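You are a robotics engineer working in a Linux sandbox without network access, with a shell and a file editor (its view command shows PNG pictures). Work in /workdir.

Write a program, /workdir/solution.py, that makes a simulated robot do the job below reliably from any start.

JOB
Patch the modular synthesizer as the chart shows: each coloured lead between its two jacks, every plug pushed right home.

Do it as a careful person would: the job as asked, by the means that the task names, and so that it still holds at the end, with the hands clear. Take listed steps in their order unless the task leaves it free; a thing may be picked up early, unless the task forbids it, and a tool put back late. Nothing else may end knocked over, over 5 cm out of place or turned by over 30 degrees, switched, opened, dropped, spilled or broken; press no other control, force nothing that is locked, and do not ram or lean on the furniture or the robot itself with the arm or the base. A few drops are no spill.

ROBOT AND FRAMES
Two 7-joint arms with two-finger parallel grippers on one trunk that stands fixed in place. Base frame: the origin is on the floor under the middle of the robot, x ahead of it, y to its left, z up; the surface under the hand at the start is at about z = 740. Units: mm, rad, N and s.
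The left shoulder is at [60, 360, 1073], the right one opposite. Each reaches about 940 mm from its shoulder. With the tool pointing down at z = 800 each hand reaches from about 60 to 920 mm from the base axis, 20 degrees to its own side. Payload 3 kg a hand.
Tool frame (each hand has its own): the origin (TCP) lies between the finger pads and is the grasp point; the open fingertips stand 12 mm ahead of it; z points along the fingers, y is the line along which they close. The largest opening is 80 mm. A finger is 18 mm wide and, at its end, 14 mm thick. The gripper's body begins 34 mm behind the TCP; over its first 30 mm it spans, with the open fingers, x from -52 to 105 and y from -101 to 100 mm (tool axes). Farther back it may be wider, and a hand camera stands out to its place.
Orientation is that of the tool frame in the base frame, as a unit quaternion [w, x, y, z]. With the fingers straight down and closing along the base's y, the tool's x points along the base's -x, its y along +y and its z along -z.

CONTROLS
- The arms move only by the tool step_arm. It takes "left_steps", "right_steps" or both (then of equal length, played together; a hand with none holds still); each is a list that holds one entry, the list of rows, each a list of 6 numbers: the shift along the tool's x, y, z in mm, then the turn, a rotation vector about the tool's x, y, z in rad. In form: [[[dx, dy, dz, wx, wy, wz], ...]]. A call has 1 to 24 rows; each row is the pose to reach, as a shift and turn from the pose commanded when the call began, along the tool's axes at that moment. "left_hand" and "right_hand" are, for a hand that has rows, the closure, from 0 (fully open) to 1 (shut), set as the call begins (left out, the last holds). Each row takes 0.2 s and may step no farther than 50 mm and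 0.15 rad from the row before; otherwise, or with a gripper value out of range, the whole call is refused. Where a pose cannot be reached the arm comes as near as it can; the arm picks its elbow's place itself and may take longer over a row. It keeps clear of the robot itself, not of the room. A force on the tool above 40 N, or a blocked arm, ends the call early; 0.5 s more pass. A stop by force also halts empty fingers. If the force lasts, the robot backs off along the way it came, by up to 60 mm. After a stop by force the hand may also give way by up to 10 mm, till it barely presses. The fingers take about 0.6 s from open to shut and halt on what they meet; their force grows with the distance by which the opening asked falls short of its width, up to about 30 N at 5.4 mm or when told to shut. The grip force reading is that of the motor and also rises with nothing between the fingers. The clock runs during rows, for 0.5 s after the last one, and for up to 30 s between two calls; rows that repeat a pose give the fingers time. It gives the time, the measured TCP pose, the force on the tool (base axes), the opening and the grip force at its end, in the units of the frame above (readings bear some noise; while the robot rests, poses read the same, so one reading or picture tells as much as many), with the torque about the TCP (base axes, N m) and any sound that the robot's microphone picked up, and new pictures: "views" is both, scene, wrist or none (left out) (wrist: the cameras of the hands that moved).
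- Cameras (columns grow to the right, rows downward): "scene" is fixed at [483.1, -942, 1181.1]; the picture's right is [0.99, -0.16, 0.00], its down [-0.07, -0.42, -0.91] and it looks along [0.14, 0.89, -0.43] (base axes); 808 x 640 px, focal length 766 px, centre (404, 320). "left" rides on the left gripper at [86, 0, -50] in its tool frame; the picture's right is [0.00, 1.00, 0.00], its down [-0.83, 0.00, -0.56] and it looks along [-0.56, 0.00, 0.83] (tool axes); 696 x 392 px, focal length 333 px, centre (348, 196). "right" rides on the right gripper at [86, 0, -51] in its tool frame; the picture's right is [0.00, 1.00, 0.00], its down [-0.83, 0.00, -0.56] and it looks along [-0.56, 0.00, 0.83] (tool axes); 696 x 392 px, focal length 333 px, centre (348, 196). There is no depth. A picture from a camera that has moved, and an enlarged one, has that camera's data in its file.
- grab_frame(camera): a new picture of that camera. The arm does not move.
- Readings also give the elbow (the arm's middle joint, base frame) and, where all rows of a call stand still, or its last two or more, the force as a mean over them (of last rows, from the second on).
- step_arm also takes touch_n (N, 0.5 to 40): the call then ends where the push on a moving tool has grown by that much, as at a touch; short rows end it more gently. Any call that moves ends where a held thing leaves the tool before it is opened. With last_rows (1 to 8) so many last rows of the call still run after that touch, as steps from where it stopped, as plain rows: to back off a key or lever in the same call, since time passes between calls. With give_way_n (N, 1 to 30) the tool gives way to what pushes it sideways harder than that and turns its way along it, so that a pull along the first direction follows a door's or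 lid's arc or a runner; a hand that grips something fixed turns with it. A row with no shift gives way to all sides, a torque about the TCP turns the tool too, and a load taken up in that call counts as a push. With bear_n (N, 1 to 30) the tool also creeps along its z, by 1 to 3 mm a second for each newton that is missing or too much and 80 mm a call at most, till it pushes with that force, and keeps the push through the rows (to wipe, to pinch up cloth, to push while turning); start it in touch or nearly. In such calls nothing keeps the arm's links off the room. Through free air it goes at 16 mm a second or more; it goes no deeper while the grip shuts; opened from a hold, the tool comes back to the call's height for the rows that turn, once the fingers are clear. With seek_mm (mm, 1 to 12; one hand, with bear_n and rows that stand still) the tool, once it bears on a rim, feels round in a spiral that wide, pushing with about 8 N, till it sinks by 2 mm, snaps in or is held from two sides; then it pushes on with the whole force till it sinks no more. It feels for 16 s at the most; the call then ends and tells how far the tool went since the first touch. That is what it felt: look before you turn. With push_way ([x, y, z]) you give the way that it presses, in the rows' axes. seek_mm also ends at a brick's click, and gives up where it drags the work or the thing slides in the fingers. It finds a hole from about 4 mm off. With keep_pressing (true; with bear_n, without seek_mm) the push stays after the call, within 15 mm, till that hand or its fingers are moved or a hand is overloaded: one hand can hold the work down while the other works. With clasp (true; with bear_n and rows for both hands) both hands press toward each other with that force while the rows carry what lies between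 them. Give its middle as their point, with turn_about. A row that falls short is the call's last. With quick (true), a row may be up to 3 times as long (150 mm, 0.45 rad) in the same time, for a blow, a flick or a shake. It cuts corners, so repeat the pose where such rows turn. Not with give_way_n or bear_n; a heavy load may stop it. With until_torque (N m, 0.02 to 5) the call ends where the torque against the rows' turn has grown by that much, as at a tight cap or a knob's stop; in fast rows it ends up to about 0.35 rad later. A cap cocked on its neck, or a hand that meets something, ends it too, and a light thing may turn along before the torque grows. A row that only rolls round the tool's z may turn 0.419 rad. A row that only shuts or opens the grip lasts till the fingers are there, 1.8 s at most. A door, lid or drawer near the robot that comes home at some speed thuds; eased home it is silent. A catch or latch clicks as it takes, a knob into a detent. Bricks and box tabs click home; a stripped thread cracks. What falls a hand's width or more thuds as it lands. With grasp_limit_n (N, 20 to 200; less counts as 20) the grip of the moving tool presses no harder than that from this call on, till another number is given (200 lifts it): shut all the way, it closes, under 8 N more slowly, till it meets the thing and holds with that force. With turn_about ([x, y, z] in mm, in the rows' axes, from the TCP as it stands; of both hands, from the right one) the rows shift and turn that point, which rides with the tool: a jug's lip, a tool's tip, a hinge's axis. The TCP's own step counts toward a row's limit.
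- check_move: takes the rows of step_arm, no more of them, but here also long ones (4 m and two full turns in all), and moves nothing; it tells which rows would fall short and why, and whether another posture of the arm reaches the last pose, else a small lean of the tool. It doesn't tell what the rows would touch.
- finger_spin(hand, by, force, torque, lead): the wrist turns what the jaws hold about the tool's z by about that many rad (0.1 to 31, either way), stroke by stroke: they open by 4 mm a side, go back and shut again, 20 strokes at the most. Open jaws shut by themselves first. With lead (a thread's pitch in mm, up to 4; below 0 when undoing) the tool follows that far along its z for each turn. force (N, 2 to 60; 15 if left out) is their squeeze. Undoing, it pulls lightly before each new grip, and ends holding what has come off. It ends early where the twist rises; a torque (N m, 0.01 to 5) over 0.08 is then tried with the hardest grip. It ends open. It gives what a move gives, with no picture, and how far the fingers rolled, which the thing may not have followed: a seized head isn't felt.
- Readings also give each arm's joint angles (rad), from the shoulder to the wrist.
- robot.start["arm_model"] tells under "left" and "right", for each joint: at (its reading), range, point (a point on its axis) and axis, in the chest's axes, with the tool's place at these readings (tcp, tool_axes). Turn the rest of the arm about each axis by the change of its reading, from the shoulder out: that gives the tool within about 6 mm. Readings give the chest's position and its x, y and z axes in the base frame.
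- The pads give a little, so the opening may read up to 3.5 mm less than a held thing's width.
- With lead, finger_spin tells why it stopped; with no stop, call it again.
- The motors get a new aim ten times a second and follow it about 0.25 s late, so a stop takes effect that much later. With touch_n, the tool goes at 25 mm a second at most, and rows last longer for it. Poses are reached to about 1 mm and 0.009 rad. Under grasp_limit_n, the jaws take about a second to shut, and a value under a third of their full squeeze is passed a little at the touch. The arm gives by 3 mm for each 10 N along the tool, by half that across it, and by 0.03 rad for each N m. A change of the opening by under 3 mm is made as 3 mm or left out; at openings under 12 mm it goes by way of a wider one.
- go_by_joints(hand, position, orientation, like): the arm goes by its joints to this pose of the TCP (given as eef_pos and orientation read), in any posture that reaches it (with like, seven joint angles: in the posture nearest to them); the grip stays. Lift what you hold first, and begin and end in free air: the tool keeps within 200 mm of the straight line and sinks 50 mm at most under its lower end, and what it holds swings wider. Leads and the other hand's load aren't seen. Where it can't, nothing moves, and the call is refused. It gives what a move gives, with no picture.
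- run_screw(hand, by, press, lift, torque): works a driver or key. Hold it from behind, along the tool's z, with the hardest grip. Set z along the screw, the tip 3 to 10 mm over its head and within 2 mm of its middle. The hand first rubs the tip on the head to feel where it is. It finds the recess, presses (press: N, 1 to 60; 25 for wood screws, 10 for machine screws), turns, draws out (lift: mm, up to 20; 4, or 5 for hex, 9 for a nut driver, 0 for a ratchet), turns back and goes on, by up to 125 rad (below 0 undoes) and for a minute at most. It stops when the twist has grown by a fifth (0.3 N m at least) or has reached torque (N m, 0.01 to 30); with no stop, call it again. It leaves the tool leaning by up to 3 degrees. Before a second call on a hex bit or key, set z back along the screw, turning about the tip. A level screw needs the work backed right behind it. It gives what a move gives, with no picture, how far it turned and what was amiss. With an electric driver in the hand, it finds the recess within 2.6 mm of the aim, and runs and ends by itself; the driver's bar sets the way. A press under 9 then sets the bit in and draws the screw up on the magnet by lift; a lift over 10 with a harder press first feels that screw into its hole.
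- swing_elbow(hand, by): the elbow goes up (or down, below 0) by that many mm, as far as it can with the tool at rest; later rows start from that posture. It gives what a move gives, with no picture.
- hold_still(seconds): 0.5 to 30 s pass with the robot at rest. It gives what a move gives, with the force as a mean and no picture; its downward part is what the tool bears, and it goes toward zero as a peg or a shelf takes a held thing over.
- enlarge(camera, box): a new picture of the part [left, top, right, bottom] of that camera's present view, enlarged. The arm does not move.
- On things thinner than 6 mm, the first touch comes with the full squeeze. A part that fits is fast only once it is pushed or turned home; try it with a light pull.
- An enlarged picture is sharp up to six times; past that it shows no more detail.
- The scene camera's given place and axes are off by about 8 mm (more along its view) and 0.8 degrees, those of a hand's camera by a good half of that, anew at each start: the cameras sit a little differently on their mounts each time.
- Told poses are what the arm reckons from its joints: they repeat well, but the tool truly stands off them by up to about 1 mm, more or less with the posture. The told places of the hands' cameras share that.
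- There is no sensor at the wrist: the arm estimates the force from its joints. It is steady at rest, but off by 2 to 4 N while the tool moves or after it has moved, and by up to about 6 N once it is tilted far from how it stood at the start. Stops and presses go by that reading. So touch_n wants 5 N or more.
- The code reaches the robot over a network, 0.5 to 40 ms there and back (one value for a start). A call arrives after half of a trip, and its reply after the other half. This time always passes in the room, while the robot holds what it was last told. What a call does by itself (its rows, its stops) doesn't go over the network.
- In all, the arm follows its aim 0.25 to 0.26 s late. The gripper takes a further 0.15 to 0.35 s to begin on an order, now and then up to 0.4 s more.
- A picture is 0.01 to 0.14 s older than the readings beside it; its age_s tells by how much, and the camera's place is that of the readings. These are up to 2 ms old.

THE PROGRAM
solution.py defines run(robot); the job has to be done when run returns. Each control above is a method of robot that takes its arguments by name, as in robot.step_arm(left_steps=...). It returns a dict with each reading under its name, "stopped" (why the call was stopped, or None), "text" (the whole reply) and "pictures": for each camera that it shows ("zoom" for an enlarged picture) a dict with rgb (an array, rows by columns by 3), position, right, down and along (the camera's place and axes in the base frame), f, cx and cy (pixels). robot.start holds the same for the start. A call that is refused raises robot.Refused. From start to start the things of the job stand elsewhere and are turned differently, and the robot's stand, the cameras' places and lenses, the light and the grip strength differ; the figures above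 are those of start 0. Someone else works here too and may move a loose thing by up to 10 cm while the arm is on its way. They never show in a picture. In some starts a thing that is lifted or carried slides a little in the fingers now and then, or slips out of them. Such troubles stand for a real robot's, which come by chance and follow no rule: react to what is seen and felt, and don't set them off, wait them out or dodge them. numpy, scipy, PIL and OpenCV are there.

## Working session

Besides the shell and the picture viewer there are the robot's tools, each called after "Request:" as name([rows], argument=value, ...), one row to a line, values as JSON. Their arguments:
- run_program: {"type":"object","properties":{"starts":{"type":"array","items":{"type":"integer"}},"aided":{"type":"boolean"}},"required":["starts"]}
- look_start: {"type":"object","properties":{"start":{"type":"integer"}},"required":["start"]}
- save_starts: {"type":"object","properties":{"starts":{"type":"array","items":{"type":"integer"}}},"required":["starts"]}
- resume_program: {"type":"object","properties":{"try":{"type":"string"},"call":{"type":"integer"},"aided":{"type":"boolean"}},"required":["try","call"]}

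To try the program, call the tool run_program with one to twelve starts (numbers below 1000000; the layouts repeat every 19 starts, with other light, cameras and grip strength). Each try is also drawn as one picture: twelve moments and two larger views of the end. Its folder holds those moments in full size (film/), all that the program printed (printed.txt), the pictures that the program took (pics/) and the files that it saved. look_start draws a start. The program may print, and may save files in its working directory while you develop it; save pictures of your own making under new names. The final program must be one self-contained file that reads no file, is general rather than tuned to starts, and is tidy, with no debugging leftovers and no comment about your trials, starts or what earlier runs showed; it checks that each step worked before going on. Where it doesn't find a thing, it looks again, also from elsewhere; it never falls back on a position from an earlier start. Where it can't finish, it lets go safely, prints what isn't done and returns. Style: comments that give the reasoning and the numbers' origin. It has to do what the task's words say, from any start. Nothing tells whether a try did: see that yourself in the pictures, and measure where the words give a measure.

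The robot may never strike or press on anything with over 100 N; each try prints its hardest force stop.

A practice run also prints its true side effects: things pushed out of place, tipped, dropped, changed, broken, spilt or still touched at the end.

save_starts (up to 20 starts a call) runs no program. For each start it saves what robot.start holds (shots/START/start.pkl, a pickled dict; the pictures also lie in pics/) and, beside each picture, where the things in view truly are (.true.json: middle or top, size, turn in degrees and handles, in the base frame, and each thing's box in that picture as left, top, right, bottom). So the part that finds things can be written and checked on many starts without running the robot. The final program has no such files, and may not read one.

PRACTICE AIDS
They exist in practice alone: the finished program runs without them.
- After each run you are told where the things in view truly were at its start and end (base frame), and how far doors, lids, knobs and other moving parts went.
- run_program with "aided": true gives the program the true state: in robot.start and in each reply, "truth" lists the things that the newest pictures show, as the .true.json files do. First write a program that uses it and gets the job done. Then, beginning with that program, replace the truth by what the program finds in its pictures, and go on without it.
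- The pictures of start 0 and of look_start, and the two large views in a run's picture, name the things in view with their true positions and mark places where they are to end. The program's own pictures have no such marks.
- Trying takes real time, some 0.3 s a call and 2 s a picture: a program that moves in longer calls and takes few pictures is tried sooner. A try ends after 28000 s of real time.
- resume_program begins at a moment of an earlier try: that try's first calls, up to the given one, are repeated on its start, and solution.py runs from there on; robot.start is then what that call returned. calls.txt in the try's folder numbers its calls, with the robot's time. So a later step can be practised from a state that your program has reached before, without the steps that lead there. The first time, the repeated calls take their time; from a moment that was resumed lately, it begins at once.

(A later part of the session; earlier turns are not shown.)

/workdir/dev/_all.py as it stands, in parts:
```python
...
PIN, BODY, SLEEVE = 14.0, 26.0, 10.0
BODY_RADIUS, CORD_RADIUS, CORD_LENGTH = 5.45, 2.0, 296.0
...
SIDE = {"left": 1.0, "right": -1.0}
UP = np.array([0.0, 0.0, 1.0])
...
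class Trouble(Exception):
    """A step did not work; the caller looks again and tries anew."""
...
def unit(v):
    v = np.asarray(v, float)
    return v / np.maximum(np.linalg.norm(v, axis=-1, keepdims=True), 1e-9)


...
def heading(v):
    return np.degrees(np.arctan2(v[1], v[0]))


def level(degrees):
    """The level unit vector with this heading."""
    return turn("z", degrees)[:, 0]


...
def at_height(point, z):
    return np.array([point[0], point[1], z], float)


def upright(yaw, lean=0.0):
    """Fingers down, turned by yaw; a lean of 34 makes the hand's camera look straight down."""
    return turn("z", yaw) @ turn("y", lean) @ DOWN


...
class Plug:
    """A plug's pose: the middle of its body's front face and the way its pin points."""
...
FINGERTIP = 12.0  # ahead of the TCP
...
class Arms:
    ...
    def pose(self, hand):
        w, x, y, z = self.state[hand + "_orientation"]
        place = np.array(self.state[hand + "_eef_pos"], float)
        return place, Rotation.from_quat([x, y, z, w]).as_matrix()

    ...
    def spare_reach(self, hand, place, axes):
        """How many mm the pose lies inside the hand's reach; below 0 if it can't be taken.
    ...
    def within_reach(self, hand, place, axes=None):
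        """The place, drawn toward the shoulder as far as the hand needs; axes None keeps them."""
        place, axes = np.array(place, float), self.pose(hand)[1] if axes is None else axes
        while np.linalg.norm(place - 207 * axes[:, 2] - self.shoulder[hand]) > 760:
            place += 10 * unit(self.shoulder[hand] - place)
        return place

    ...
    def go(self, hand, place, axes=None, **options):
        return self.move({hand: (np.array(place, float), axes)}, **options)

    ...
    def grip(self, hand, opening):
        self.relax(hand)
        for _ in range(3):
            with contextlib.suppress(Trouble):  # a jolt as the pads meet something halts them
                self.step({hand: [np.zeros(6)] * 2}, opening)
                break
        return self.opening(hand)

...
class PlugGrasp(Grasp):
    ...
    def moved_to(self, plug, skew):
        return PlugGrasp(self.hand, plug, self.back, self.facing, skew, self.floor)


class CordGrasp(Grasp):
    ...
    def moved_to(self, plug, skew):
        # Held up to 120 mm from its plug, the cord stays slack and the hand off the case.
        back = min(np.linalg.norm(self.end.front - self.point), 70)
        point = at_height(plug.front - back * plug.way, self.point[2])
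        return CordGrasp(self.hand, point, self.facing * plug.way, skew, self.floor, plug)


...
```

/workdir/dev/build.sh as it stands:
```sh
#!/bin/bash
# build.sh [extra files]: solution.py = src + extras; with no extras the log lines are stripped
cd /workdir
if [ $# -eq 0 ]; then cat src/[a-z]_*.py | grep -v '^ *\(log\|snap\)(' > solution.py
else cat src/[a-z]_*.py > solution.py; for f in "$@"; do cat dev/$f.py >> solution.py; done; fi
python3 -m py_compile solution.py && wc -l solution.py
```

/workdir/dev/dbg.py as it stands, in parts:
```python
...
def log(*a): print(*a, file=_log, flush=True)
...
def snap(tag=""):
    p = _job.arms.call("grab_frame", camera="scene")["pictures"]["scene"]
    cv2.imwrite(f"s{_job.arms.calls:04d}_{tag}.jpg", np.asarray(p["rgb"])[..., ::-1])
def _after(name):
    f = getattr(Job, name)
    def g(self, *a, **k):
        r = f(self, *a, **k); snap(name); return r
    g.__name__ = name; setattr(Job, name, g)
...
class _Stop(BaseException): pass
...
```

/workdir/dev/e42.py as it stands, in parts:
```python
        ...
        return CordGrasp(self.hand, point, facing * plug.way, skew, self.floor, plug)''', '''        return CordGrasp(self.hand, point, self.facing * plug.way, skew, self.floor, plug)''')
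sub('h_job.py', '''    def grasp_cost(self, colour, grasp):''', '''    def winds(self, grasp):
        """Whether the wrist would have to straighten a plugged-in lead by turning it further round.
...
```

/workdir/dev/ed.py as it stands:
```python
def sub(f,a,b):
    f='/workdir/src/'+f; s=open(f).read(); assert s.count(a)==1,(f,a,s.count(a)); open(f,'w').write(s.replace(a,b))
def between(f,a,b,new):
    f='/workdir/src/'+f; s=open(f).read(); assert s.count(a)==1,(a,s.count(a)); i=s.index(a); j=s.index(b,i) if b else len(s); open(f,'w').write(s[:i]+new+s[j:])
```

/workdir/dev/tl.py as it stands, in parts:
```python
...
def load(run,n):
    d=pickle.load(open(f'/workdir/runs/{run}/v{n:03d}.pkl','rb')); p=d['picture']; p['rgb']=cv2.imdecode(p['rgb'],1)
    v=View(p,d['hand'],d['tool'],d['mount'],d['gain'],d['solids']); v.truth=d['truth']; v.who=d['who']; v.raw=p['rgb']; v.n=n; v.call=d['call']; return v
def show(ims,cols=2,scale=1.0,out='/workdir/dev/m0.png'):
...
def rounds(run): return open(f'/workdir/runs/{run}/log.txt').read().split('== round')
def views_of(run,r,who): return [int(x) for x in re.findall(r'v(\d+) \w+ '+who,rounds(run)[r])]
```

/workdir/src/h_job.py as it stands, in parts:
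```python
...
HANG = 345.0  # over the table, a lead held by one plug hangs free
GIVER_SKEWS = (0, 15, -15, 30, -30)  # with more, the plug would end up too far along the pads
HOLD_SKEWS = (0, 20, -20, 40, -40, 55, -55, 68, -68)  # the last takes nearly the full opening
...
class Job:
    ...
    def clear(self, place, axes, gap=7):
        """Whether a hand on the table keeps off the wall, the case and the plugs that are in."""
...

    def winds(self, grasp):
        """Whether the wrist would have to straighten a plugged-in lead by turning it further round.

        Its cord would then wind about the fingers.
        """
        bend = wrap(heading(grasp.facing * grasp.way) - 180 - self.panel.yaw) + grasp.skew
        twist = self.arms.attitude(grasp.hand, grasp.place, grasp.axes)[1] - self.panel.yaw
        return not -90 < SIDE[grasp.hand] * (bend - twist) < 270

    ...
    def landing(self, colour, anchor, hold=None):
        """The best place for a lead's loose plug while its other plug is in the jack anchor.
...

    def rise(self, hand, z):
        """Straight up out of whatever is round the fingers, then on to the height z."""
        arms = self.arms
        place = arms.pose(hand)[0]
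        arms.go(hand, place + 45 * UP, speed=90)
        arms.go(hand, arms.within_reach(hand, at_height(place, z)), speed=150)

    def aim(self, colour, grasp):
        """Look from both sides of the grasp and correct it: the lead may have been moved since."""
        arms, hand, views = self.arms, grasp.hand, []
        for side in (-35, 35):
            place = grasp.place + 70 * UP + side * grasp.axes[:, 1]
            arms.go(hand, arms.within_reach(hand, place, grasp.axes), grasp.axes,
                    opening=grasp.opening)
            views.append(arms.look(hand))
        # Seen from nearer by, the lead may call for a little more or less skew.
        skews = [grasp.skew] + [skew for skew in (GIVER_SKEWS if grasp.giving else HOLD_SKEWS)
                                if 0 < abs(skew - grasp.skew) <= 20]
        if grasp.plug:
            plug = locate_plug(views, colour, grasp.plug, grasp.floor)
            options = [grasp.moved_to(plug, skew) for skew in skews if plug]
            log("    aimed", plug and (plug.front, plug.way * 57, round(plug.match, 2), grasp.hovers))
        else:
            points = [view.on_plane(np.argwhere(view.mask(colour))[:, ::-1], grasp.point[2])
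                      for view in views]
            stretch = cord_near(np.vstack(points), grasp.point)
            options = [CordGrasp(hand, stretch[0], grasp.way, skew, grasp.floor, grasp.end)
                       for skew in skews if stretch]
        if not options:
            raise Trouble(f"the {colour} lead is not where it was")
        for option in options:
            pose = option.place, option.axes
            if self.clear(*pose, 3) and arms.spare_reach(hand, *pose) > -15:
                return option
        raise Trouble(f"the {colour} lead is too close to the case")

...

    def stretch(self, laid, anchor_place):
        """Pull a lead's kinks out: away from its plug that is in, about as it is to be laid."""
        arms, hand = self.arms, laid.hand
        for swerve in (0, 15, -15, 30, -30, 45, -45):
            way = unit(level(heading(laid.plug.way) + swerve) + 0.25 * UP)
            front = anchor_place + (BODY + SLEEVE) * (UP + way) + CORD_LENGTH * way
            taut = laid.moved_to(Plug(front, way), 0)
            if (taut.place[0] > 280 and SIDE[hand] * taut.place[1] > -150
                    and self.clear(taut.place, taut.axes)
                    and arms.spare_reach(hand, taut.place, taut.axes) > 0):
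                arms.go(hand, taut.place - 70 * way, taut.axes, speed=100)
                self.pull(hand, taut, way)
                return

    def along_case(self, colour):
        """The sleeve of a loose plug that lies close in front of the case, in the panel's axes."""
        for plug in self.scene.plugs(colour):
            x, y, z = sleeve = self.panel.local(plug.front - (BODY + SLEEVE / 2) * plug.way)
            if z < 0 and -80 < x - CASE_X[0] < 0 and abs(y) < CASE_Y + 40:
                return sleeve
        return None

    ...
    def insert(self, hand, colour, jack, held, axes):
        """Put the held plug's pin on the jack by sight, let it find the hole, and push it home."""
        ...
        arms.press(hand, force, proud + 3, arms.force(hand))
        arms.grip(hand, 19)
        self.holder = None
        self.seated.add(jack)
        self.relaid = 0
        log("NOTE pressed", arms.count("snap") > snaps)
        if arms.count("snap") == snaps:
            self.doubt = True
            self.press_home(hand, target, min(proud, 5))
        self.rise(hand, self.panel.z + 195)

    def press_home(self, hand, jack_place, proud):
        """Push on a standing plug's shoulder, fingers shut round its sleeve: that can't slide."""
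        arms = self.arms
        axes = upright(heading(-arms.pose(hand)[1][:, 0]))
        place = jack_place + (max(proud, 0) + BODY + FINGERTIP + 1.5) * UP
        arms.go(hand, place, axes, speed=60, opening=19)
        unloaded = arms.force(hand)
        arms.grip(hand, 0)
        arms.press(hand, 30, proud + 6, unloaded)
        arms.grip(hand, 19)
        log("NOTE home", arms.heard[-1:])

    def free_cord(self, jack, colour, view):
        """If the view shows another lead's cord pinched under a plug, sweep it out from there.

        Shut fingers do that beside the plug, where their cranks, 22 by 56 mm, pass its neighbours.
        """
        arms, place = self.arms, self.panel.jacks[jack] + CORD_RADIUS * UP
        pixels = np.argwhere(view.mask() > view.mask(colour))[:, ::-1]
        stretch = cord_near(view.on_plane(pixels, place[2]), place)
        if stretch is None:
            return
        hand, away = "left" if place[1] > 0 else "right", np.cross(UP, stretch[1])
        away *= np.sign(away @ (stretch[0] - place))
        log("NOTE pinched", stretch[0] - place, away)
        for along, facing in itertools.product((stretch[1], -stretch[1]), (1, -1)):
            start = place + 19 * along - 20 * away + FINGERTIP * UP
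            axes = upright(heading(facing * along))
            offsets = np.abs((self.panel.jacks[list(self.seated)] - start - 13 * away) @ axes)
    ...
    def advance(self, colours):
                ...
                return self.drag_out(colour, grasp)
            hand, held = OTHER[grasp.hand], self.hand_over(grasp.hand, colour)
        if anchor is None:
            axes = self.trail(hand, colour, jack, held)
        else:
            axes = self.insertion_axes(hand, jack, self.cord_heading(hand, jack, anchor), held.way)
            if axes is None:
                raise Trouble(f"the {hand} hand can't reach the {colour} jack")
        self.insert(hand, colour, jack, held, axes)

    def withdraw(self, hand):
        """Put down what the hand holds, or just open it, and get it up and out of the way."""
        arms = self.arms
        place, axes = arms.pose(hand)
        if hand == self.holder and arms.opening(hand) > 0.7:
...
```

```bash
cd /workdir/dev; python3 sum.py 040_start45 040_start32 040_start37 040_start57 | cut -c1-200; grep "NOTE pull" ../runs/040_start*/log.txt | cut -c9-; tail -32 ../runs/040_start45/log.txt | cut -c1-170; python3 - <<'E'
from tl import *
run='040_start45'
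R=rounds(run)
ims=[load(run,int(n)) for n in re.findall(r'v(\d+) \w+ (?:hand_over|insert|_pull|aim)',R[2]+R[3])]
ims+=[load(run,views_of(run,3,'survey')[0])]
ims+=[cv2.imread(f)[120:512,60:756,::-1] for f in sorted(glob.glob(f'/workdir/runs/{run}/s*.jpg'))[1:]]
show(ims,4,0.7)
E
```

```text
#### 040_start45
r2 c89 green a1 j- L 522 122 746 -115 -55 plug  {pull 50 50.1 T 0.1} {pull 40 40.1 T -0.1} {pull 30 30.3 T 1.3} {pull 25 24.9 T 0.3} {pull 20 19.3 T 0.8} {pull 16 16.5 T 1.0} {pull 12 12.5 T 2.3} {pul
END seated [1, 6] real 819 s
#### 040_start32
r2 c89 green a1 j- L 507 254 745 149 0 plug  !! green lead is not where it was
r3 c104 green a1 j6 L 524 253 745 148 -15 plug  !! fingers find no room beside green lead
r4 c138 green a1 j- L 523 253 742 126 0 cord  !! green lead is not where it was
END seated [1] real 671 s
#### 040_start37
r2 c90 purple a11 j- R 504 -107 743 -175 0 cord  !! fingers find no room beside purple lead
r3 c109 purple a11 j- R 510 -140 743 -175 0 cord  !! fingers find no room beside purple lead
r4 c127 purple a11 j- - 
END seated [11] real 561 s
#### 040_start57
r2 c97 purple a11 j- R 520 -101 747 -107 -68 plug  {pull 50 50.1 T -0.4} {pull 40 40.0 T -0.2} {pull 30 30.3 T -0.1} {pull 25 24.3 T -0.4} {pull 20 20.8 T -0.3} {pull 16 15.5 T -0.3} {pull 12 12.5 T 0
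END seated [8, 11] real 814 s
040_start45/log.txt:NOTE pull 50 50.1 T 0.1
040_start45/log.txt:NOTE pull 40 40.1 T -0.1
040_start45/log.txt:NOTE pull 30 30.3 T 1.3
040_start45/log.txt:NOTE pull 25 24.9 T 0.3
040_start45/log.txt:NOTE pull 20 19.3 T 0.8
040_start45/log.txt:NOTE pull 16 16.5 T 1.0
040_start45/log.txt:NOTE pull 12 12.5 T 2.3
040_start45/log.txt:NOTE pull 8 7.1 T 0.4
040_start45/log.txt:NOTE pull 4 4.3 T 1.0
040_start45/log.txt:NOTE pull 0 0.5 T 1.9
040_start45/log.txt:NOTE pull -4 -4.1 T 2.4
040_start45/log.txt:NOTE pull -8 -7.5 T 4.1
040_start57/log.txt:NOTE pull 50 50.1 T -0.4
040_start57/log.txt:NOTE pull 40 40.0 T -0.2
040_start57/log.txt:NOTE pull 30 30.3 T -0.1
040_start57/log.txt:NOTE pull 25 24.3 T -0.4
040_start57/log.txt:NOTE pull 20 20.8 T -0.3
040_start57/log.txt:NOTE pull 16 15.5 T -0.3
040_start57/log.txt:NOTE pull 12 12.5 T 0.0
040_start57/log.txt:NOTE pull 8 7.4 T 0.1
040_start57/log.txt:NOTE pull 4 4.2 T 0.1
040_start57/log.txt:NOTE pull 0 0.3 T 0.5
040_start57/log.txt:NOTE pull -4 -4.1 T 1.6
040_start57/log.txt:NOTE pull -8 -7.6 T 2.9
    offered 0.94 [-1.7 -0.1  5.8] [57.  -0.3 -0.6]
    c162 t=249.0 hand_over R p=[512.5  66.8 995.7] F=[-0.1 -2.3  1.1] op=31.9 q=[-0.1  0.3  0.8  2.1  1.   0.7  1.2] ey=-322   
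    c163 t=250.7 hand_over R p=[510.7  81.4 961.1] F=[ 1.4 -1.  -0.1] op=31.9 q=[-0.1  0.4  0.8  2.1  1.   0.6  1.2] ey=-317   
    c164 t=252.4 hand_over R p=[509.5  82.8 952.2] F=[ 2.6 -3.9  3.2] op=31.9 q=[-0.1  0.4  0.8  2.1  1.   0.6  1.1] ey=-316 {'touch_n': 8}  
    c165 t=253.7 hand_over R p=[509.6  82.7 952.3] F=[ 1.9 -3.6  2.9] op=9.9 q=[-0.1  0.4  0.8  2.1  1.   0.6  1.1] ey=-316 {'right_hand': 1.0}  
    c166 t=255.0 hand_over L p=[505.2 105.2 937. ] F=[1.6 0.2 1.2] op=30.1 q=[ 0.2  0.1  0.2  2.5  1.5  0.7 -2.3] ey=325 {'left_hand': 0.62}  
    c167 t=256.9 hand_over L p=[484.1 211.7 963.6] F=[ 2.  -1.9  0.5] op=30.1 q=[ 0.1 -0.1  0.1  2.6  1.3  0.9 -2.3] ey=352   
    c168 t=260.3 unwind L p=[ 429.7  440.7 1150.4] F=[ 0.1 -0.4 -0.6] op=30.1 q=[-0.5 -0.5  0.3  2.3  0.1  1.5 -0.3] ey=306 {'hand': 'left'}  
    c169 t=264.3 insert R p=[565.1  85.2 927.6] F=[-0.1 -1.4  0.6] op=9.9 q=[0.1 0.5 0.6 1.9 0.  0.6 0.2] ey=-285   
    c170 t=268.2 insert R p=[621.8  86.4 902.2] F=[-1.2 -2.1  0. ] op=10.3 q=[ 0.3  0.8  0.6  1.4 -0.6  1.1 -1.1] ey=-236   
    v039 right insert f=333
    c172 t=271.1 insert R p=[621.1  87.5 848.3] F=[ 0.3 -0.6 -0.4] op=10.3 q=[ 0.3  0.9  0.5  1.4 -0.7  1.1 -1. ] ey=-231   
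    v040 right insert f=634
    c174 t=272.8 insert R p=[620.8  86.5 834.7] F=[ 0.4 -1.5 -1.6] op=10.3 q=[ 0.3  0.9  0.5  1.4 -0.7  1.  -1. ] ey=-229   
    c175 t=284.8 insert R p=[621.4  87.5 821. ] F=[-0.7 -2.7  1.9] op=10.6 q=[ 0.3  0.9  0.5  1.4 -0.7  1.1 -1. ] ey=-222 {'bear_n': 12, 'seek_mm': 4} ['the right tool we
    v041 right insert f=856
    insert green 6 snap False proud 4.27 off [ 0.3  0.1 -9.7] match 1.0
    c177 t=286.0 press R p=[621.6  87.7 820.7] F=[-4.7 -7.1  8.4] op=10.3 q=[ 0.3  1.   0.5  1.4 -0.7  1.1 -1. ] ey=-221   
    c178 t=286.9 press R p=[621.3  87.7 820.6] F=[-0.7 -3.8 11.4] op=10.3 q=[ 0.3  0.9  0.5  1.4 -0.7  1.1 -1. ] ey=-222   
    c179 t=287.8 press R p=[621.5  87.7 820.6] F=[-3.4 -5.7 13.5] op=10.3 q=[ 0.3  0.9  0.5  1.4 -0.7  1.1 -1. ] ey=-222   
    c180 t=288.8 press R p=[621.4  87.7 820.5] F=[-2.1 -3.8 16.5] op=10.3 q=[ 0.3  0.9  0.5  1.4 -0.7  1.  -1. ] ey=-222   
    c181 t=289.7 press R p=[621.2  87.9 820.1] F=[-0.9 -1.2 17.6] op=10.3 q=[ 0.3  0.9  0.5  1.4 -0.7  1.  -1. ] ey=-223   
    c182 t=290.6 press R p=[621.2  87.6 816.3] F=[-1.8 -5.1 13.9] op=10.3 q=[ 0.3  1.   0.5  1.4 -0.7  1.  -1. ] ey=-221  ['heard: snap'] 
    c183 t=291.5 press R p=[621.1  87.4 815.9] F=[-1.  -3.3 14.4] op=10.3 q=[ 0.3  1.   0.5  1.4 -0.7  1.  -1. ] ey=-222   
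    c184 t=292.4 press R p=[621.1  87.4 815.9] F=[-1.7 -4.1 16.8] op=10.3 q=[ 0.3  1.   0.5  1.4 -0.7  1.  -1. ] ey=-222   
    c185 t=293.3 press R p=[621.1  87.4 815.9] F=[-3.1 -5.4 20.9] op=10.3 q=[ 0.3  1.   0.5  1.4 -0.7  1.  -1. ] ey=-222   
    c186 t=294.2 relax R p=[621.2  87.4 816.2] F=[-1.2 -5.2  2.9] op=10.3 q=[ 0.3  1.   0.5  1.4 -0.7  1.  -1. ] ey=-221   
    c187 t=296.0 insert R p=[621.2  87.4 816.4] F=[-0.6 -1.3  0.3] op=19.6 q=[ 0.3  1.   0.5  1.4 -0.7  1.  -1. ] ey=-222 {'right_hand': 0.76}  
NOTE pressed True
    c188 t=297.5 rise R p=[621.5  88.6 860.3] F=[ 0.1 -0.2  0. ] op=19.6 q=[ 0.3  0.9  0.5  1.4 -0.7  1.1 -1. ] ey=-226   
    c189 t=299.4 rise R p=[621.3  84.6 978.4] F=[  1.2  -2.9 -23.5] op=19.4 q=[ 0.3  0.7  0.6  1.3 -0.6  1.3 -1.1] ey=-233   
END seated [1, 6] real 819 s
```

View /workdir/dev/m0.png

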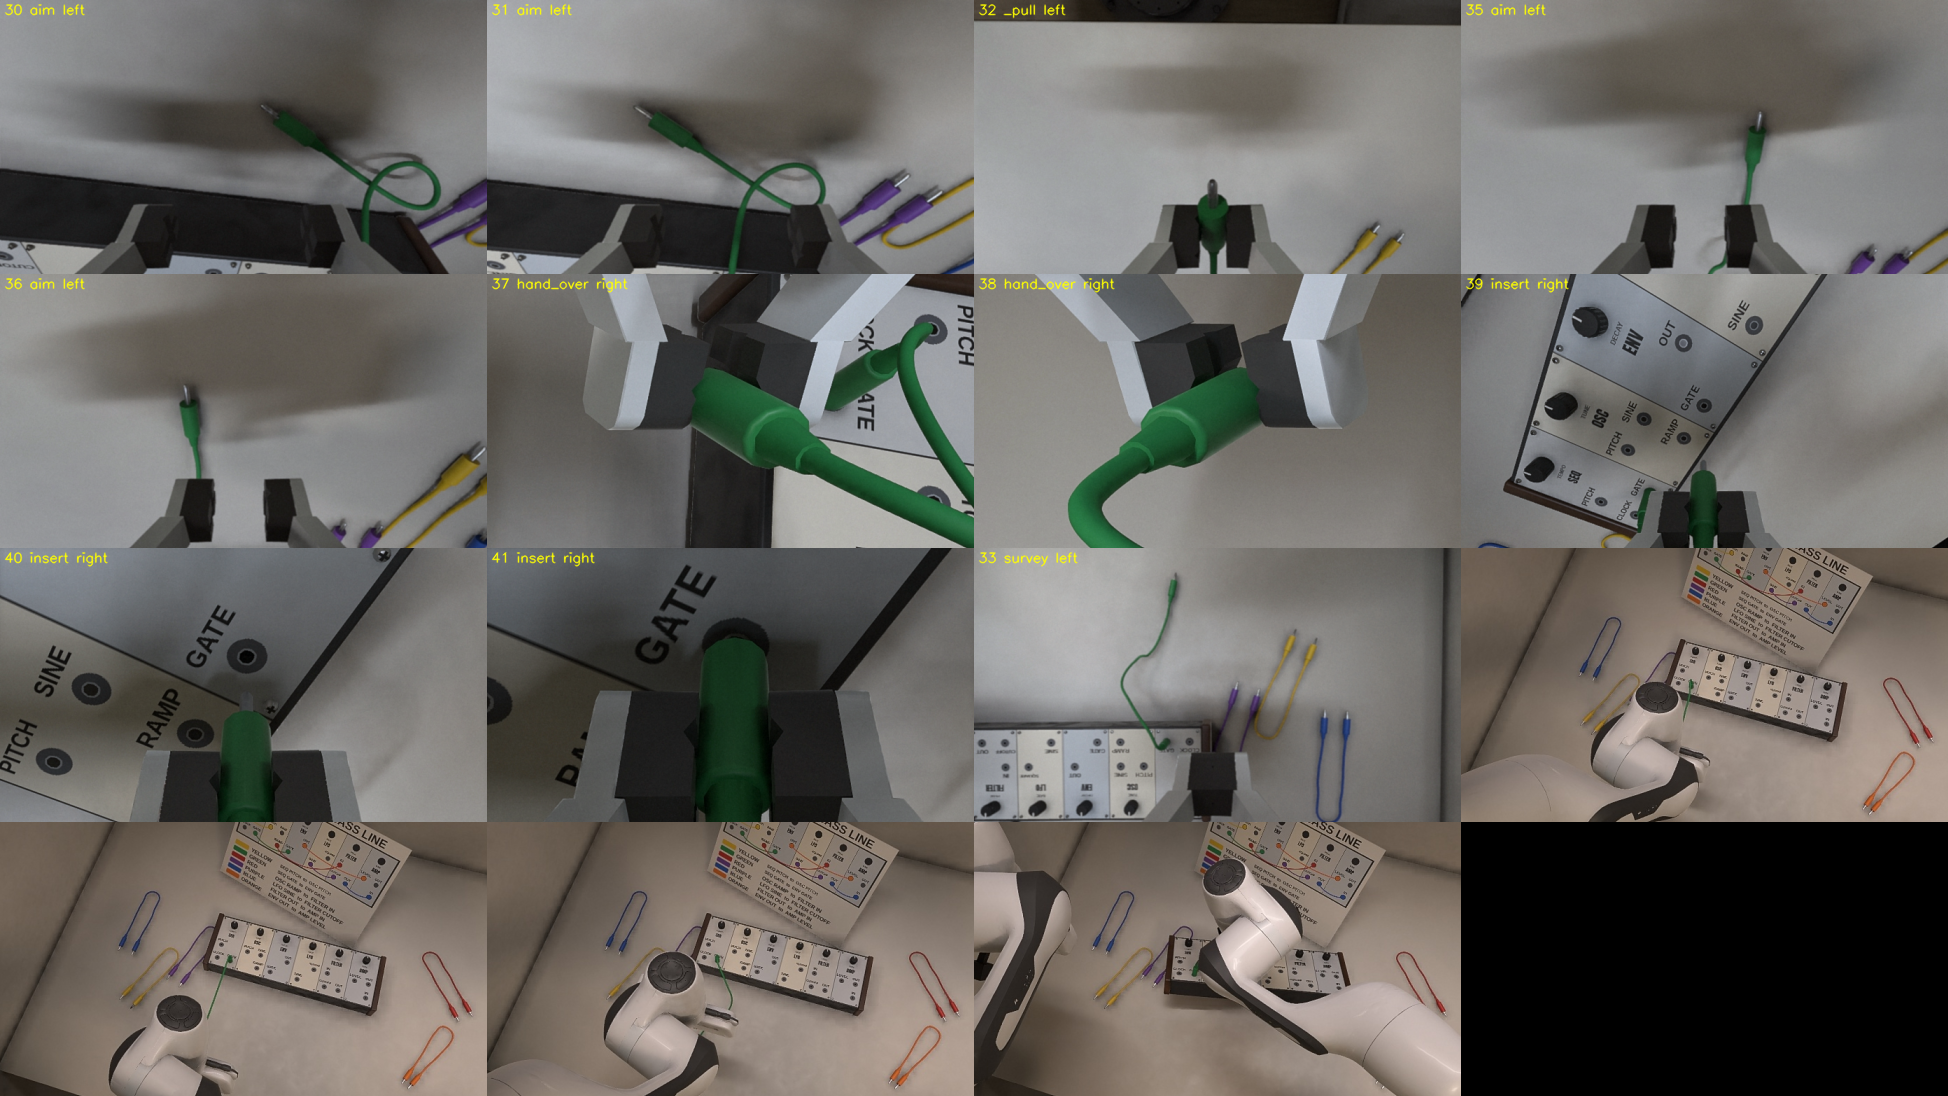

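```bash
cd /workdir/dev; ls ../runs/040_start45/film; python3 - <<'E'
import cv2
im=cv2.imread('/workdir/runs/040_start45/film.png'); print(im.shape); h=im.shape[0]
cv2.imwrite('m0.png',im[int(h*0.5):])
E
```

```text
00_0s.png
01_18s.png
02_45s.png
03_63s.png
04_84s.png
05_111s.png
06_133s.png
07_165s.png
08_187s.png
09_214s.png
10_268s.png
11_299s.png
(1000, 1280, 3)
```

View /workdir/dev/m0.png

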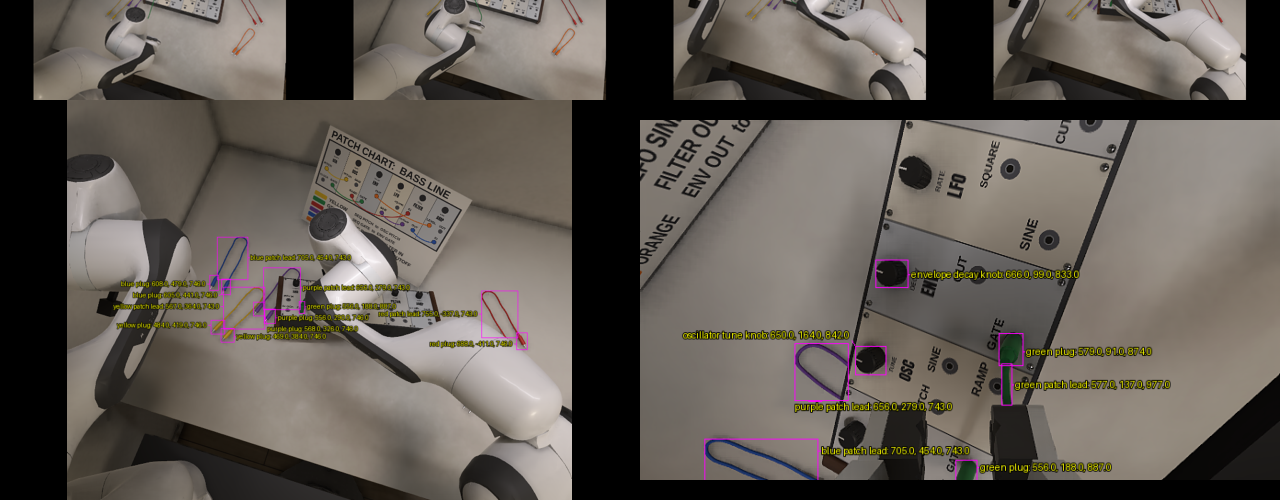

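```bash
cd /workdir/dev; python3 - <<'E'
from ed import *
between('h_job.py','    def rise(self, hand, z):','    def aim(self','''    def rise(self, hand, z):
        """Straight up out of whatever is round the fingers, then on to the height z.

        A tall loop can hook over the box on the hand's back, and would then lift the case.
        """
        arms = self.arms
        arms.go(hand, arms.pose(hand)[0] + 45 * UP, speed=90)
        for _ in range(4):
            goal = arms.within_reach(hand, at_height(arms.pose(hand)[0], z))
            if not arms.go(hand, goal, speed=25, touch_n=7):
                return
            log("NOTE hooked")
            place, axes = arms.pose(hand)
            place = at_height(place, max(place[2] - 35, self.panel.z + 60))
            arms.go(hand, place, speed=80)
            arms.go(hand, arms.within_reach(hand, place + 45 * at_height(axes[:, 0], 0)), speed=60)
        raise Trouble(f"the {hand} hand is caught in a lead")

''')
between('h_job.py','    def stretch(self, laid','    def along_case','''    def stretch(self, laid, anchor_place):
        """Pull a lead's kinks out: away from its plug that is in, about as it is to be laid."""
        arms, hand = self.arms, laid.hand
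        for swerve in (0, 15, -15, 30, -30, 45, -45):
            way = unit(level(heading(laid.plug.way) + swerve) + 0.25 * UP)
            front = anchor_place + (BODY + SLEEVE) * (UP + way) + TAUT * way
            taut = laid.moved_to(Plug(front, way), 0)
            if self.has_room(hand, taut.place, taut.axes):
                arms.go(hand, taut.place - 90 * way, taut.axes, speed=100)
                arms.go(hand, taut.place, speed=25, touch_n=7)
                return

''')
sub('h_job.py','''    def winds(self, grasp):''','''    def has_room(self, hand, place, axes):
        """Whether a hand gets to a pose in front of the case, clear of trunk and other hand."""
        return (place[0] > 280 and SIDE[hand] * place[1] > -150 and self.clear(place, axes)
                and self.arms.spare_reach(hand, place, axes) > 0)

    def winds(self, grasp):''')
sub('h_job.py','''GIVER_SKEWS = ''','''TAUT = CORD_LENGTH + 4  # a cord gives 3 mm to the newton; this draws it straight with about 2 N
GIVER_SKEWS = ''')
sub('h_job.py','''            self.press_home(hand, target, min(proud, 5))
        self.rise(hand, self.panel.z + 195)
''','''            self.press_home(hand, target, min(proud, 5))

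    def comb(self, hand, colour, jack):
        """Run the fingers along a lead whose first plug they stand round, and lay it out straight.

        Shut, they leave a slot over their pads; the cord slides through that up to the other plug.
        """
        arms, target = self.arms, self.panel.jacks[jack]
        yaw, laid = heading(-arms.pose(hand)[1][:, 0]), self.landing(colour, jack).front
        for swerve in (0, 15, -15, 30, -30, 45, -45):
            out = level(heading(laid - target) + swerve)
            way, axes = unit(out + 0.5 * UP), upright(heading(out))
            # The slot's far lower edge is 11 mm beyond the TCP and 16 mm over it.
            taut = target + (BODY + SLEEVE - 16) * UP + (TAUT + SLEEVE) * way - 11 * out
            down = at_height(target + 180 * out, self.panel.table + 16)
            if self.has_room(hand, taut, axes) and self.has_room(hand, down, axes):
                break
        else:
            return
        arms.go(hand, target + 19 * level(yaw) + (FINGERTIP + 10) * UP, upright(yaw), speed=40)
        snap("comb")
        if arms.grip(hand, 0) < 0.7:
            arms.go(hand, arms.pose(hand)[0] + 60 * UP + 15 * out, axes, speed=60)
            snap("comb")
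            arms.go(hand, taut, speed=25, touch_n=7)
            snap("comb")
            arms.go(hand, down + 40 * UP, speed=130)
            arms.go(hand, down, speed=25, touch_n=6)
            snap("comb")
        arms.grip(hand, 30)
''')
sub('h_job.py','''        self.insert(hand, colour, jack, held, axes)

''','''        self.insert(hand, colour, jack, held, axes)
        if anchor is None and (colour in self.caught or self.unplugged[colour]):
            self.comb(hand, colour, jack)
        self.rise(hand, self.panel.z + 195)

''')
E
cat > x10.py <<'E'
MAX_ROUNDS = 4
for _n in ("rise", "drag_out"): _after(_n)
_adv2 = Job.advance
def _adv3(self, colours):
    if len(self.seated) >= 2: raise _Stop()
    return _adv2(self, colours)
Job.advance = _adv3
E
./build.sh dbg x10
```

```text
2082 solution.py
```

Request:
run_program(starts=[32,37,57,45])

```text
start 32: the program ran to its end; ended at 456 s after 232 calls; force stops 0; side effects: wj green lead a on the floor; wj red lead is still touched; picture: runs/041_start32/film.png
truly, at the start (base frame, mm): blue patch lead middle [647.0, 487.0, 743.0]; blue plug middle [546.0, 480.0, 746.0], turned 105.0 degrees; blue plug middle [556.0, 444.0, 746.0], turned 105.0 degrees; yellow patch lead middle [603.0, 399.0, 743.0]; yellow plug middle [503.0, 403.0, 746.0], turned 98.0 degrees; yellow plug middle [508.0, 366.0, 746.0], turned 98.0 degrees; purple patch lead middle [556.0, 274.0, 743.0]; purple plug middle [466.0, 231.0, 746.0], turned 126.0 degrees; purple plug middle [489.0, 201.0, 746.0], turned 126.0 degrees; green patch lead middle [579.0, -188.0, 743.0]; green plug middle [522.0, -129.0, 746.0], turned 113.0 degrees; green plug middle [537.0, -164.0, 746.0], turned 113.0 degrees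; orange patch lead middle [602.0, -316.0, 743.0]; orange plug middle [521.0, -257.0, 746.0], turned 65.0 degrees; orange plug middle [505.0, -292.0, 746.0], turned 65.0 degrees; red patch lead middle [630.0, -397.0, 743.0]
truly, at the end (base frame, mm): blue patch lead middle [410.0, 525.0, 743.0]; blue plug middle [454.0, 625.0, 746.0], turned -9.0 degrees; blue plug middle [344.0, 615.0, 746.0], turned 23.0 degrees; yellow patch lead middle [604.0, 399.0, 743.0]; purple plug middle [429.0, 376.0, 746.0], turned 66.0 degrees; purple plug middle [441.0, 236.0, 746.0], turned 111.0 degrees; orange patch lead middle [590.0, -330.0, 743.0]; orange plug middle [492.0, -322.0, 746.0], turned 94.0 degrees; orange plug middle [492.0, -338.0, 746.0], turned 86.0 degrees; red patch lead middle [449.0, 415.0, 1084.0]; red plug middle [414.0, 449.0, 1127.0], turned 32.0 degrees; red plug middle [434.0, 410.0, 927.0], turned 170.0 degrees; sequencer tempo knob middle [570.0, 435.0, 807.0], turned to 135.0 degrees (shut 0.0, open 270.0); oscillator tune knob middle [571.0, 367.0, 806.0], turned to 135.0 degrees (shut 0.0, open 270.0); envelope decay knob middle [572.0, 299.0, 804.0], turned to 135.0 degrees (shut 0.0, open 270.0); thumb nut middle [706.0, -694.0, 922.0], turned -90.0 degrees
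truly, parts that move: filter peak knob turns from 0 (shut) to 270 (open) degrees: 135 at the start, 135 to 135 on the way, 135 at the end; modulator rate knob turns from 0 (shut) to 270 (open) degrees: 135 at the start, 135 to 135 on the way, 135 at the end; envelope decay knob turns from 0 (shut) to 270 (open) degrees: 135 at the start, 135 to 135 on the way, 135 at the end; amplifier gain knob turns from 0 (shut) to 270 (open) degrees: 135 at the start, 135 to 135 on the way, 135 at the end; oscillator tune knob turns from 0 (shut) to 270 (open) degrees: 135 at the start, 135 to 135 on the way, 135 at the end; sequencer tempo knob turns from 0 (shut) to 270 (open) degrees: 135 at the start, 135 to 135 on the way, 135 at the end
Trying anew, as the green lead is not where it was.
Trying anew, as the green lead is not where it was.
Trying anew, as the red plug did not go into its jack.
seated 0

start 37: the program ran to its end; ended at 364 s after 207 calls; force stops 0; side effects: none; picture: runs/041_start37/film.png
truly, at the start (base frame, mm): blue patch lead middle [741.0, 386.0, 743.0]; blue plug middle [655.0, 438.0, 746.0], turned 69.0 degrees; blue plug middle [642.0, 403.0, 746.0], turned 69.0 degrees; yellow patch lead middle [532.0, 341.0, 743.0]; yellow plug middle [436.0, 311.0, 746.0], turned 118.0 degrees; yellow plug middle [454.0, 277.0, 746.0], turned 118.0 degrees; purple patch lead middle [587.0, 101.0, 743.0]; purple plug middle [513.0, 168.0, 746.0], turned 59.0 degrees; purple plug middle [493.0, 136.0, 746.0], turned 59.0 degrees; green patch lead middle [548.0, -124.0, 743.0]; green plug middle [452.0, -154.0, 746.0], turned 119.0 degrees; green plug middle [470.0, -187.0, 746.0], turned 119.0 degrees; orange patch lead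 middle [586.0, -335.0, 743.0]; orange plug middle [488.0, -318.0, 746.0], turned 90.0 degrees; orange plug middle [488.0, -356.0, 746.0], turned 90.0 degrees; red patch lead middle [669.0, -417.0, 743.0]
truly, at the end (base frame, mm): blue patch lead middle [741.0, 386.0, 743.0]; blue plug middle [655.0, 438.0, 746.0], turned 69.0 degrees; blue plug middle [642.0, 403.0, 746.0], turned 69.0 degrees; yellow patch lead middle [530.0, 343.0, 743.0]; yellow plug middle [436.0, 311.0, 746.0], turned 118.0 degrees; yellow plug middle [453.0, 278.0, 746.0], turned 122.0 degrees; purple patch lead middle [489.0, -184.0, 836.0]; purple plug middle [530.0, -133.0, 805.0], turned -89.0 degrees; purple plug middle [537.0, -201.0, 805.0], turned -100.0 degrees; green patch lead middle [534.0, -111.0, 742.0]; green plug middle [442.0, -133.0, 746.0], turned 113.0 degrees; green plug middle [439.0, -148.0, 746.0], turned 105.0 degrees; orange patch lead middle [616.0, -327.0, 742.0]; orange plug middle [519.0, -346.0, 747.0], turned 106.0 degrees; orange plug middle [523.0, -358.0, 746.0], turned 99.0 degrees; red patch lead middle [669.0, -417.0, 743.0]
Trying anew, as the purple plug could not be gripped in its jack.
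seated 2

start 57: the program ran to its end; ended at 393 s after 194 calls; force stops 0; side effects: none; picture: runs/041_start57/film.png
truly, at the start (base frame, mm): blue patch lead middle [555.0, 276.0, 743.0]; blue plug middle [475.0, 323.0, 746.0], turned 56.0 degrees; blue plug middle [453.0, 292.0, 746.0], turned 56.0 degrees; yellow patch lead middle [615.0, 225.0, 743.0]; yellow plug middle [517.0, 248.0, 746.0], turned 88.0 degrees; yellow plug middle [516.0, 210.0, 746.0], turned 88.0 degrees; purple patch lead middle [606.0, 121.0, 743.0]; purple plug middle [515.0, 162.0, 746.0], turned 76.0 degrees; purple plug middle [506.0, 125.0, 746.0], turned 76.0 degrees; green patch lead middle [605.0, -246.0, 743.0]; green plug middle [536.0, -174.0, 746.0], turned 81.0 degrees; green plug middle [530.0, -212.0, 746.0], turned 81.0 degrees; orange patch lead middle [600.0, -383.0, 743.0]; orange plug middle [510.0, -340.0, 746.0], turned 75.0 degrees; orange plug middle [500.0, -376.0, 746.0], turned 75.0 degrees; red patch lead middle [693.0, -442.0, 743.0]
truly, at the end (base frame, mm): blue patch lead middle [555.0, 276.0, 743.0]; blue plug middle [475.0, 323.0, 746.0], turned 56.0 degrees; blue plug middle [453.0, 292.0, 746.0], turned 56.0 degrees; yellow patch lead middle [615.0, 226.0, 743.0]; yellow plug middle [517.0, 248.0, 746.0], turned 88.0 degrees; yellow plug middle [517.0, 218.0, 746.0], turned 81.0 degrees; purple patch lead middle [454.0, -124.0, 785.0]; purple plug middle [452.0, -57.0, 746.0], turned 128.0 degrees; purple plug middle [409.0, -220.0, 754.0], turned 150.0 degrees; green patch lead middle [491.0, -492.0, 743.0]; green plug middle [450.0, -405.0, 746.0], turned 63.0 degrees; green plug middle [418.0, -445.0,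 746.0], turned 76.0 degrees; orange patch lead middle [503.0, -572.0, 743.0]; orange plug middle [419.0, -525.0, 746.0], turned 73.0 degrees; orange plug middle [409.0, -538.0, 746.0], turned 63.0 degrees; red patch lead middle [612.0, -582.0, 744.0]
Trying anew, as the purple plug could not be gripped in its jack.
Trying anew, as the purple lead is not where it was.
seated 0

start 45: the program ran to its end; ended at 366 s after 193 calls; force stops 0; side effects: none; picture: runs/041_start45/film.png
truly, at the start (base frame, mm): blue patch lead middle [705.0, 454.0, 743.0]; blue plug middle [608.0, 479.0, 746.0], turned 86.0 degrees; blue plug middle [605.0, 441.0, 746.0], turned 86.0 degrees; yellow patch lead middle [567.0, 364.0, 743.0]; yellow plug middle [484.0, 419.0, 746.0], turned 67.0 degrees; yellow plug middle [469.0, 384.0, 746.0], turned 67.0 degrees; purple patch lead middle [656.0, 278.0, 743.0]; purple plug middle [568.0, 326.0, 746.0], turned 72.0 degrees; purple plug middle [556.0, 290.0, 746.0], turned 72.0 degrees; green patch lead middle [586.0, -122.0, 743.0]; green plug middle [487.0, -137.0, 746.0], turned 109.0 degrees; green plug middle [500.0, -173.0, 746.0], turned 109.0 degrees; orange patch lead middle [568.0, -339.0, 743.0]; orange plug middle [489.0, -277.0, 746.0], turned 62.0 degrees; orange plug middle [472.0, -311.0, 746.0], turned 62.0 degrees; red patch lead middle [755.0, -337.0, 743.0]
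truly, at the end (base frame, mm): blue patch lead middle [698.0, 464.0, 743.0]; blue plug middle [611.0, 510.0, 746.0], turned 71.0 degrees; blue plug middle [606.0, 495.0, 746.0], turned 60.0 degrees; yellow patch lead middle [474.0, 491.0, 743.0]; yellow plug middle [376.0, 477.0, 746.0], turned 107.0 degrees; yellow plug middle [382.0, 455.0, 746.0], turned 101.0 degrees; purple patch lead middle [546.0, 455.0, 742.0]; purple plug middle [459.0, 461.0, 746.0], turned 99.0 degrees; purple plug middle [438.0, 449.0, 747.0], turned 87.0 degrees; green patch lead middle [470.0, 120.0, 756.0]; green plug middle [412.0, 222.0, 749.0], turned 44.0 degrees; green plug middle [448.0, 38.0, 746.0], turned 63.0 degrees; orange patch lead middle [565.0, -343.0, 743.0]; orange plug middle [479.0, -295.0, 746.0], turned 69.0 degrees; orange plug middle [472.0, -311.0, 746.0], turned 62.0 degrees; red patch lead middle [755.0, -337.0, 743.0]
truly, parts that move: amplifier gain knob turns from 0 (shut) to 270 (open) degrees: 135 at the start, 135 to 135 on the way, 135 at the end; sequencer tempo knob turns from 0 (shut) to 270 (open) degrees: 135 at the start, 135 to 135 on the way, 135 at the end; filter peak knob turns from 0 (shut) to 270 (open) degrees: 135 at the start, 135 to 135 on the way, 135 at the end; modulator rate knob turns from 0 (shut) to 270 (open) degrees: 135 at the start, 135 to 135 on the way, 135 at the end; envelope decay knob turns from 0 (shut) to 270 (open) degrees: 135 at the start, 135 to 135 on the way, 135 at the end; oscillator tune knob turns from 0 (shut) to 270 (open) degrees: 135 at the start, 135 to 135 on the way, 135 at the end
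Trying anew, as the green plug could not be gripped in its jack.
Trying anew, as the green lead is not where it was.
seated 0
```

```bash
cd /workdir/dev; for s in 32 37 57 45; do echo == $s; grep -E " (comb|rise) |hooked" ../runs/041_start$s/log.txt | head -12 | cut -c1-100; done; python3 - <<'E'
from tl import *
ims=[]
for s in (32,37,57):
    fs=sorted(glob.glob(f'/workdir/runs/041_start{s}/s*.jpg'))[:5]
    ims+=[cv2.imread(f)[150:560,110:620,::-1] for f in fs]
show(ims,5,0.8)
E
```

```text
== 32
    c89 t=144.3 comb L p=[597.3 181.1 814.7] F=[ 0.6 -0.5  1.9] op=19.5 q=[-0.3  0.6  0.6  2.1 -0.5 
    c91 t=145.5 comb L p=[597.3 181.2 814.6] F=[ 0.4 -0.4  1.8] op=0.0 q=[-0.3  0.6  0.6  2.1 -0.5  
    c92 t=147.8 comb L p=[582.2 178.9 873.5] F=[ 0.4 -0.8 -0.6] op=0.0 q=[-0.4  0.4  0.7  2.2 -0.4  
    c94 t=152.1 comb L p=[506.5 168.3 900.1] F=[ 2.5 -1.2 -1.1] op=0.0 q=[-0.5  0.2  0.9  2.4 -0.2  
    c95 t=156.5 comb L p=[429.2 156.7 923.8] F=[ 3.1 -0.6  0.3] op=0.0 q=[-0.4 -0.2  0.9  2.6  0.3  
    c96 t=160.1 comb L p=[372.6 148.4 944.3] F=[ 1.4 -0.7  1. ] op=0.0 q=[-0.2 -0.4  0.8  2.7  0.5  
    c98 t=162.5 comb L p=[437.1 159.6 796.1] F=[-0.3 -2.   1.6] op=0.0 q=[-0.3  0.4  0.6  2.6 -0.7  
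    c99 t=165.0 comb L p=[438.  158.2 756.7] F=[-1.  -1.6  3.3] op=0.0 q=[-0.1  0.5  0.5  2.5 -0.9  
    c101 t=166.4 comb L p=[438.2 158.7 756.7] F=[-0.8 -1.9  2.7] op=30.0 q=[-0.2  0.5  0.5  2.5 -0.9
    c102 t=167.9 rise L p=[437.5 159.1 801.9] F=[-0.2 -2.  -0.3] op=30.0 q=[-0.3  0.4  0.7  2.6 -0.7
    c103 t=172.6 rise L p=[437.5 159.  894.6] F=[ 0.1 -0.8 -0.3] op=30.0 q=[-0.6 -0.1  1.1  2.6  0.1
    c104 t=177.4 rise L p=[437.2 159.2 986.5] F=[ 0.5 -1.8 -0.9] op=30.0 q=[-0.4 -0.4  0.9  2.6  0.4
== 37
    c90 t=151.7 comb R p=[ 576.1 -100.3  815.6] F=[0.5 0.1 0.5] op=19.4 q=[-0.1  0.6  0.6  2.1 -0.6 
    c92 t=153.3 comb R p=[ 576.1 -100.4  815.7] F=[0.5 0.1 0.5] op=0.0 q=[-0.1  0.6  0.6  2.1 -0.6  
    c93 t=155.4 comb R p=[ 561.4 -101.7  875.4] F=[ 0.3  0.9 -0.2] op=0.0 q=[-0.3  0.5  0.7  2.2 -0.
    c95 t=159.7 comb R p=[ 483.4 -101.   901.3] F=[ 0.6  0.4 -0.5] op=0.0 q=[-0.4  0.2  0.9  2.4 -0.
    c96 t=164.0 comb R p=[ 406.1 -103.7  926.5] F=[2.4 0.5 0.1] op=0.0 q=[-0.3 -0.2  1.   2.6  0.3  
    c97 t=165.9 comb R p=[ 387.5 -102.4  932.4] F=[ 0.9  0.7 -0.5] op=0.0 q=[-0.2 -0.3  0.9  2.6  0.
    c99 t=168.2 comb R p=[ 414.8 -104.2  798.1] F=[-0.7  1.4  0.7] op=0.0 q=[-0.1  0.4  0.6  2.5 -0.
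    c100 t=170.8 comb R p=[ 414.  -103.7  765.1] F=[-0.9  0.7  0.9] op=0.0 q=[-0.   0.5  0.5  2.5 -0
    c102 t=172.1 comb R p=[ 414.2 -103.6  765.1] F=[-0.6  0.8  0.6] op=29.9 q=[-0.   0.5  0.5  2.5 -
    c103 t=173.6 rise R p=[ 414.2 -103.7  810.1] F=[0.1 0.7 0.3] op=29.9 q=[-0.2  0.3  0.7  2.6 -0.6
    c104 t=178.1 rise R p=[ 413.8 -103.5  899.5] F=[0.6 0.6 0.3] op=29.9 q=[-0.4 -0.   1.1  2.6  0.1
    c105 t=182.6 rise R p=[ 414.2 -103.3  987.7] F=[ 2.1  0.5 -1.4] op=29.9 q=[-0.3 -0.3  0.9  2.5  
== 57
    c87 t=148.9 comb R p=[589.5 -82.7 814.9] F=[-0.6 -1.2 -0.7] op=19.2 q=[-0.   0.6  0.5  2.  -0.5 
    c89 t=150.2 comb R p=[589.6 -82.7 814.5] F=[-0.3 -1.  -0.1] op=0.0 q=[-0.   0.6  0.5  2.  -0.5  
    c90 t=152.4 comb R p=[575.2 -83.7 874.6] F=[-1.2 -0.8 -1.3] op=0.0 q=[-0.1  0.5  0.6  2.1 -0.4  
    c92 t=156.7 comb R p=[497.  -85.7 899.6] F=[ 0.3 -0.3 -1.2] op=0.0 q=[-0.2  0.2  0.8  2.3 -0.3  
    c93 t=161.0 comb R p=[419.9 -89.1 925.4] F=[ 1.5 -0.4 -2.4] op=0.0 q=[-0.2 -0.1  0.9  2.5  0.1  
    c94 t=165.5 comb R p=[340.7 -91.  951.3] F=[-0.7 -0.6 -1.5] op=0.0 q=[ 0.  -0.4  0.8  2.7  0.4  
    c96 t=167.9 comb R p=[428.3 -90.3 796.7] F=[-0.7 -0.4 -0.4] op=0.0 q=[-0.1  0.4  0.6  2.5 -0.6  
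    c97 t=170.6 comb R p=[428.6 -91.  756.7] F=[ 0.2 -1.  -0.9] op=0.0 q=[ 0.   0.5  0.5  2.4 -0.8  
    c99 t=171.9 comb R p=[428.6 -91.  756.6] F=[ 0.4 -1.  -0.7] op=30.1 q=[ 0.   0.5  0.5  2.4 -0.8 
    c100 t=173.4 rise R p=[428.1 -91.  802. ] F=[ 0.  -0.1 -0.8] op=30.1 q=[-0.1  0.4  0.6  2.5 -0.6
    c101 t=178.2 rise R p=[427.8 -90.4 894.2] F=[ 0.1 -1.  -0.8] op=30.1 q=[-0.3  0.1  0.9  2.5 -0.1
    c102 t=182.9 rise R p=[428.3 -90.9 987.7] F=[-0.7  0.  -1.7] op=30.1 q=[-0.2 -0.2  0.9  2.5  0.3
== 45
    c88 t=147.7 comb L p=[602.3 185.  815. ] F=[-1.  -0.3 -0.8] op=19.4 q=[-0.2  0.5  0.5  2.1 -0.4 
    c90 t=149.1 comb L p=[602.3 184.9 815.1] F=[-0.9 -0.3 -0.8] op=0.0 q=[-0.2  0.5  0.5  2.1 -0.4  
    c91 t=151.2 comb L p=[587.6 184.8 874.3] F=[-0.7  0.4 -1.1] op=0.0 q=[-0.3  0.4  0.6  2.2 -0.3  
    c93 t=155.5 comb L p=[510.8 184.8 901. ] F=[-0.3  0.2 -0.8] op=0.0 q=[-0.3  0.1  0.7  2.5 -0.1  
    c94 t=159.3 comb L p=[448.9 185.  920.1] F=[ 1.   0.5 -1.1] op=0.0 q=[-0.3 -0.1  0.7  2.6  0.1  
    c96 t=161.3 comb L p=[441.5 186.4 797.8] F=[-0.1 -0.7  0.4] op=0.0 q=[-0.2  0.3  0.5  2.6 -0.5  
    c97 t=164.0 comb L p=[442.  187.  756.9] F=[1.  0.5 1.1] op=0.0 q=[-0.   0.4  0.3  2.6 -0.7  0.2
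    c99 t=165.3 comb L p=[442.  187.  757.1] F=[1.1 0.5 1.1] op=29.9 q=[-0.   0.4  0.3  2.6 -0.7  0.
    c100 t=166.9 rise L p=[441.6 187.7 801.8] F=[ 0.5 -0.9 -1.2] op=29.9 q=[-0.2  0.3  0.5  2.6 -0.5
    c101 t=171.6 rise L p=[441.6 187.4 894.4] F=[-0.1  0.3 -1.2] op=29.9 q=[-0.3 -0.1  0.8  2.7  0.1
    c102 t=176.3 rise L p=[441.7 187.7 988. ] F=[ 1.1 -0.9 -2.3] op=29.9 q=[-0.3 -0.3  0.7  2.6  0.3
```

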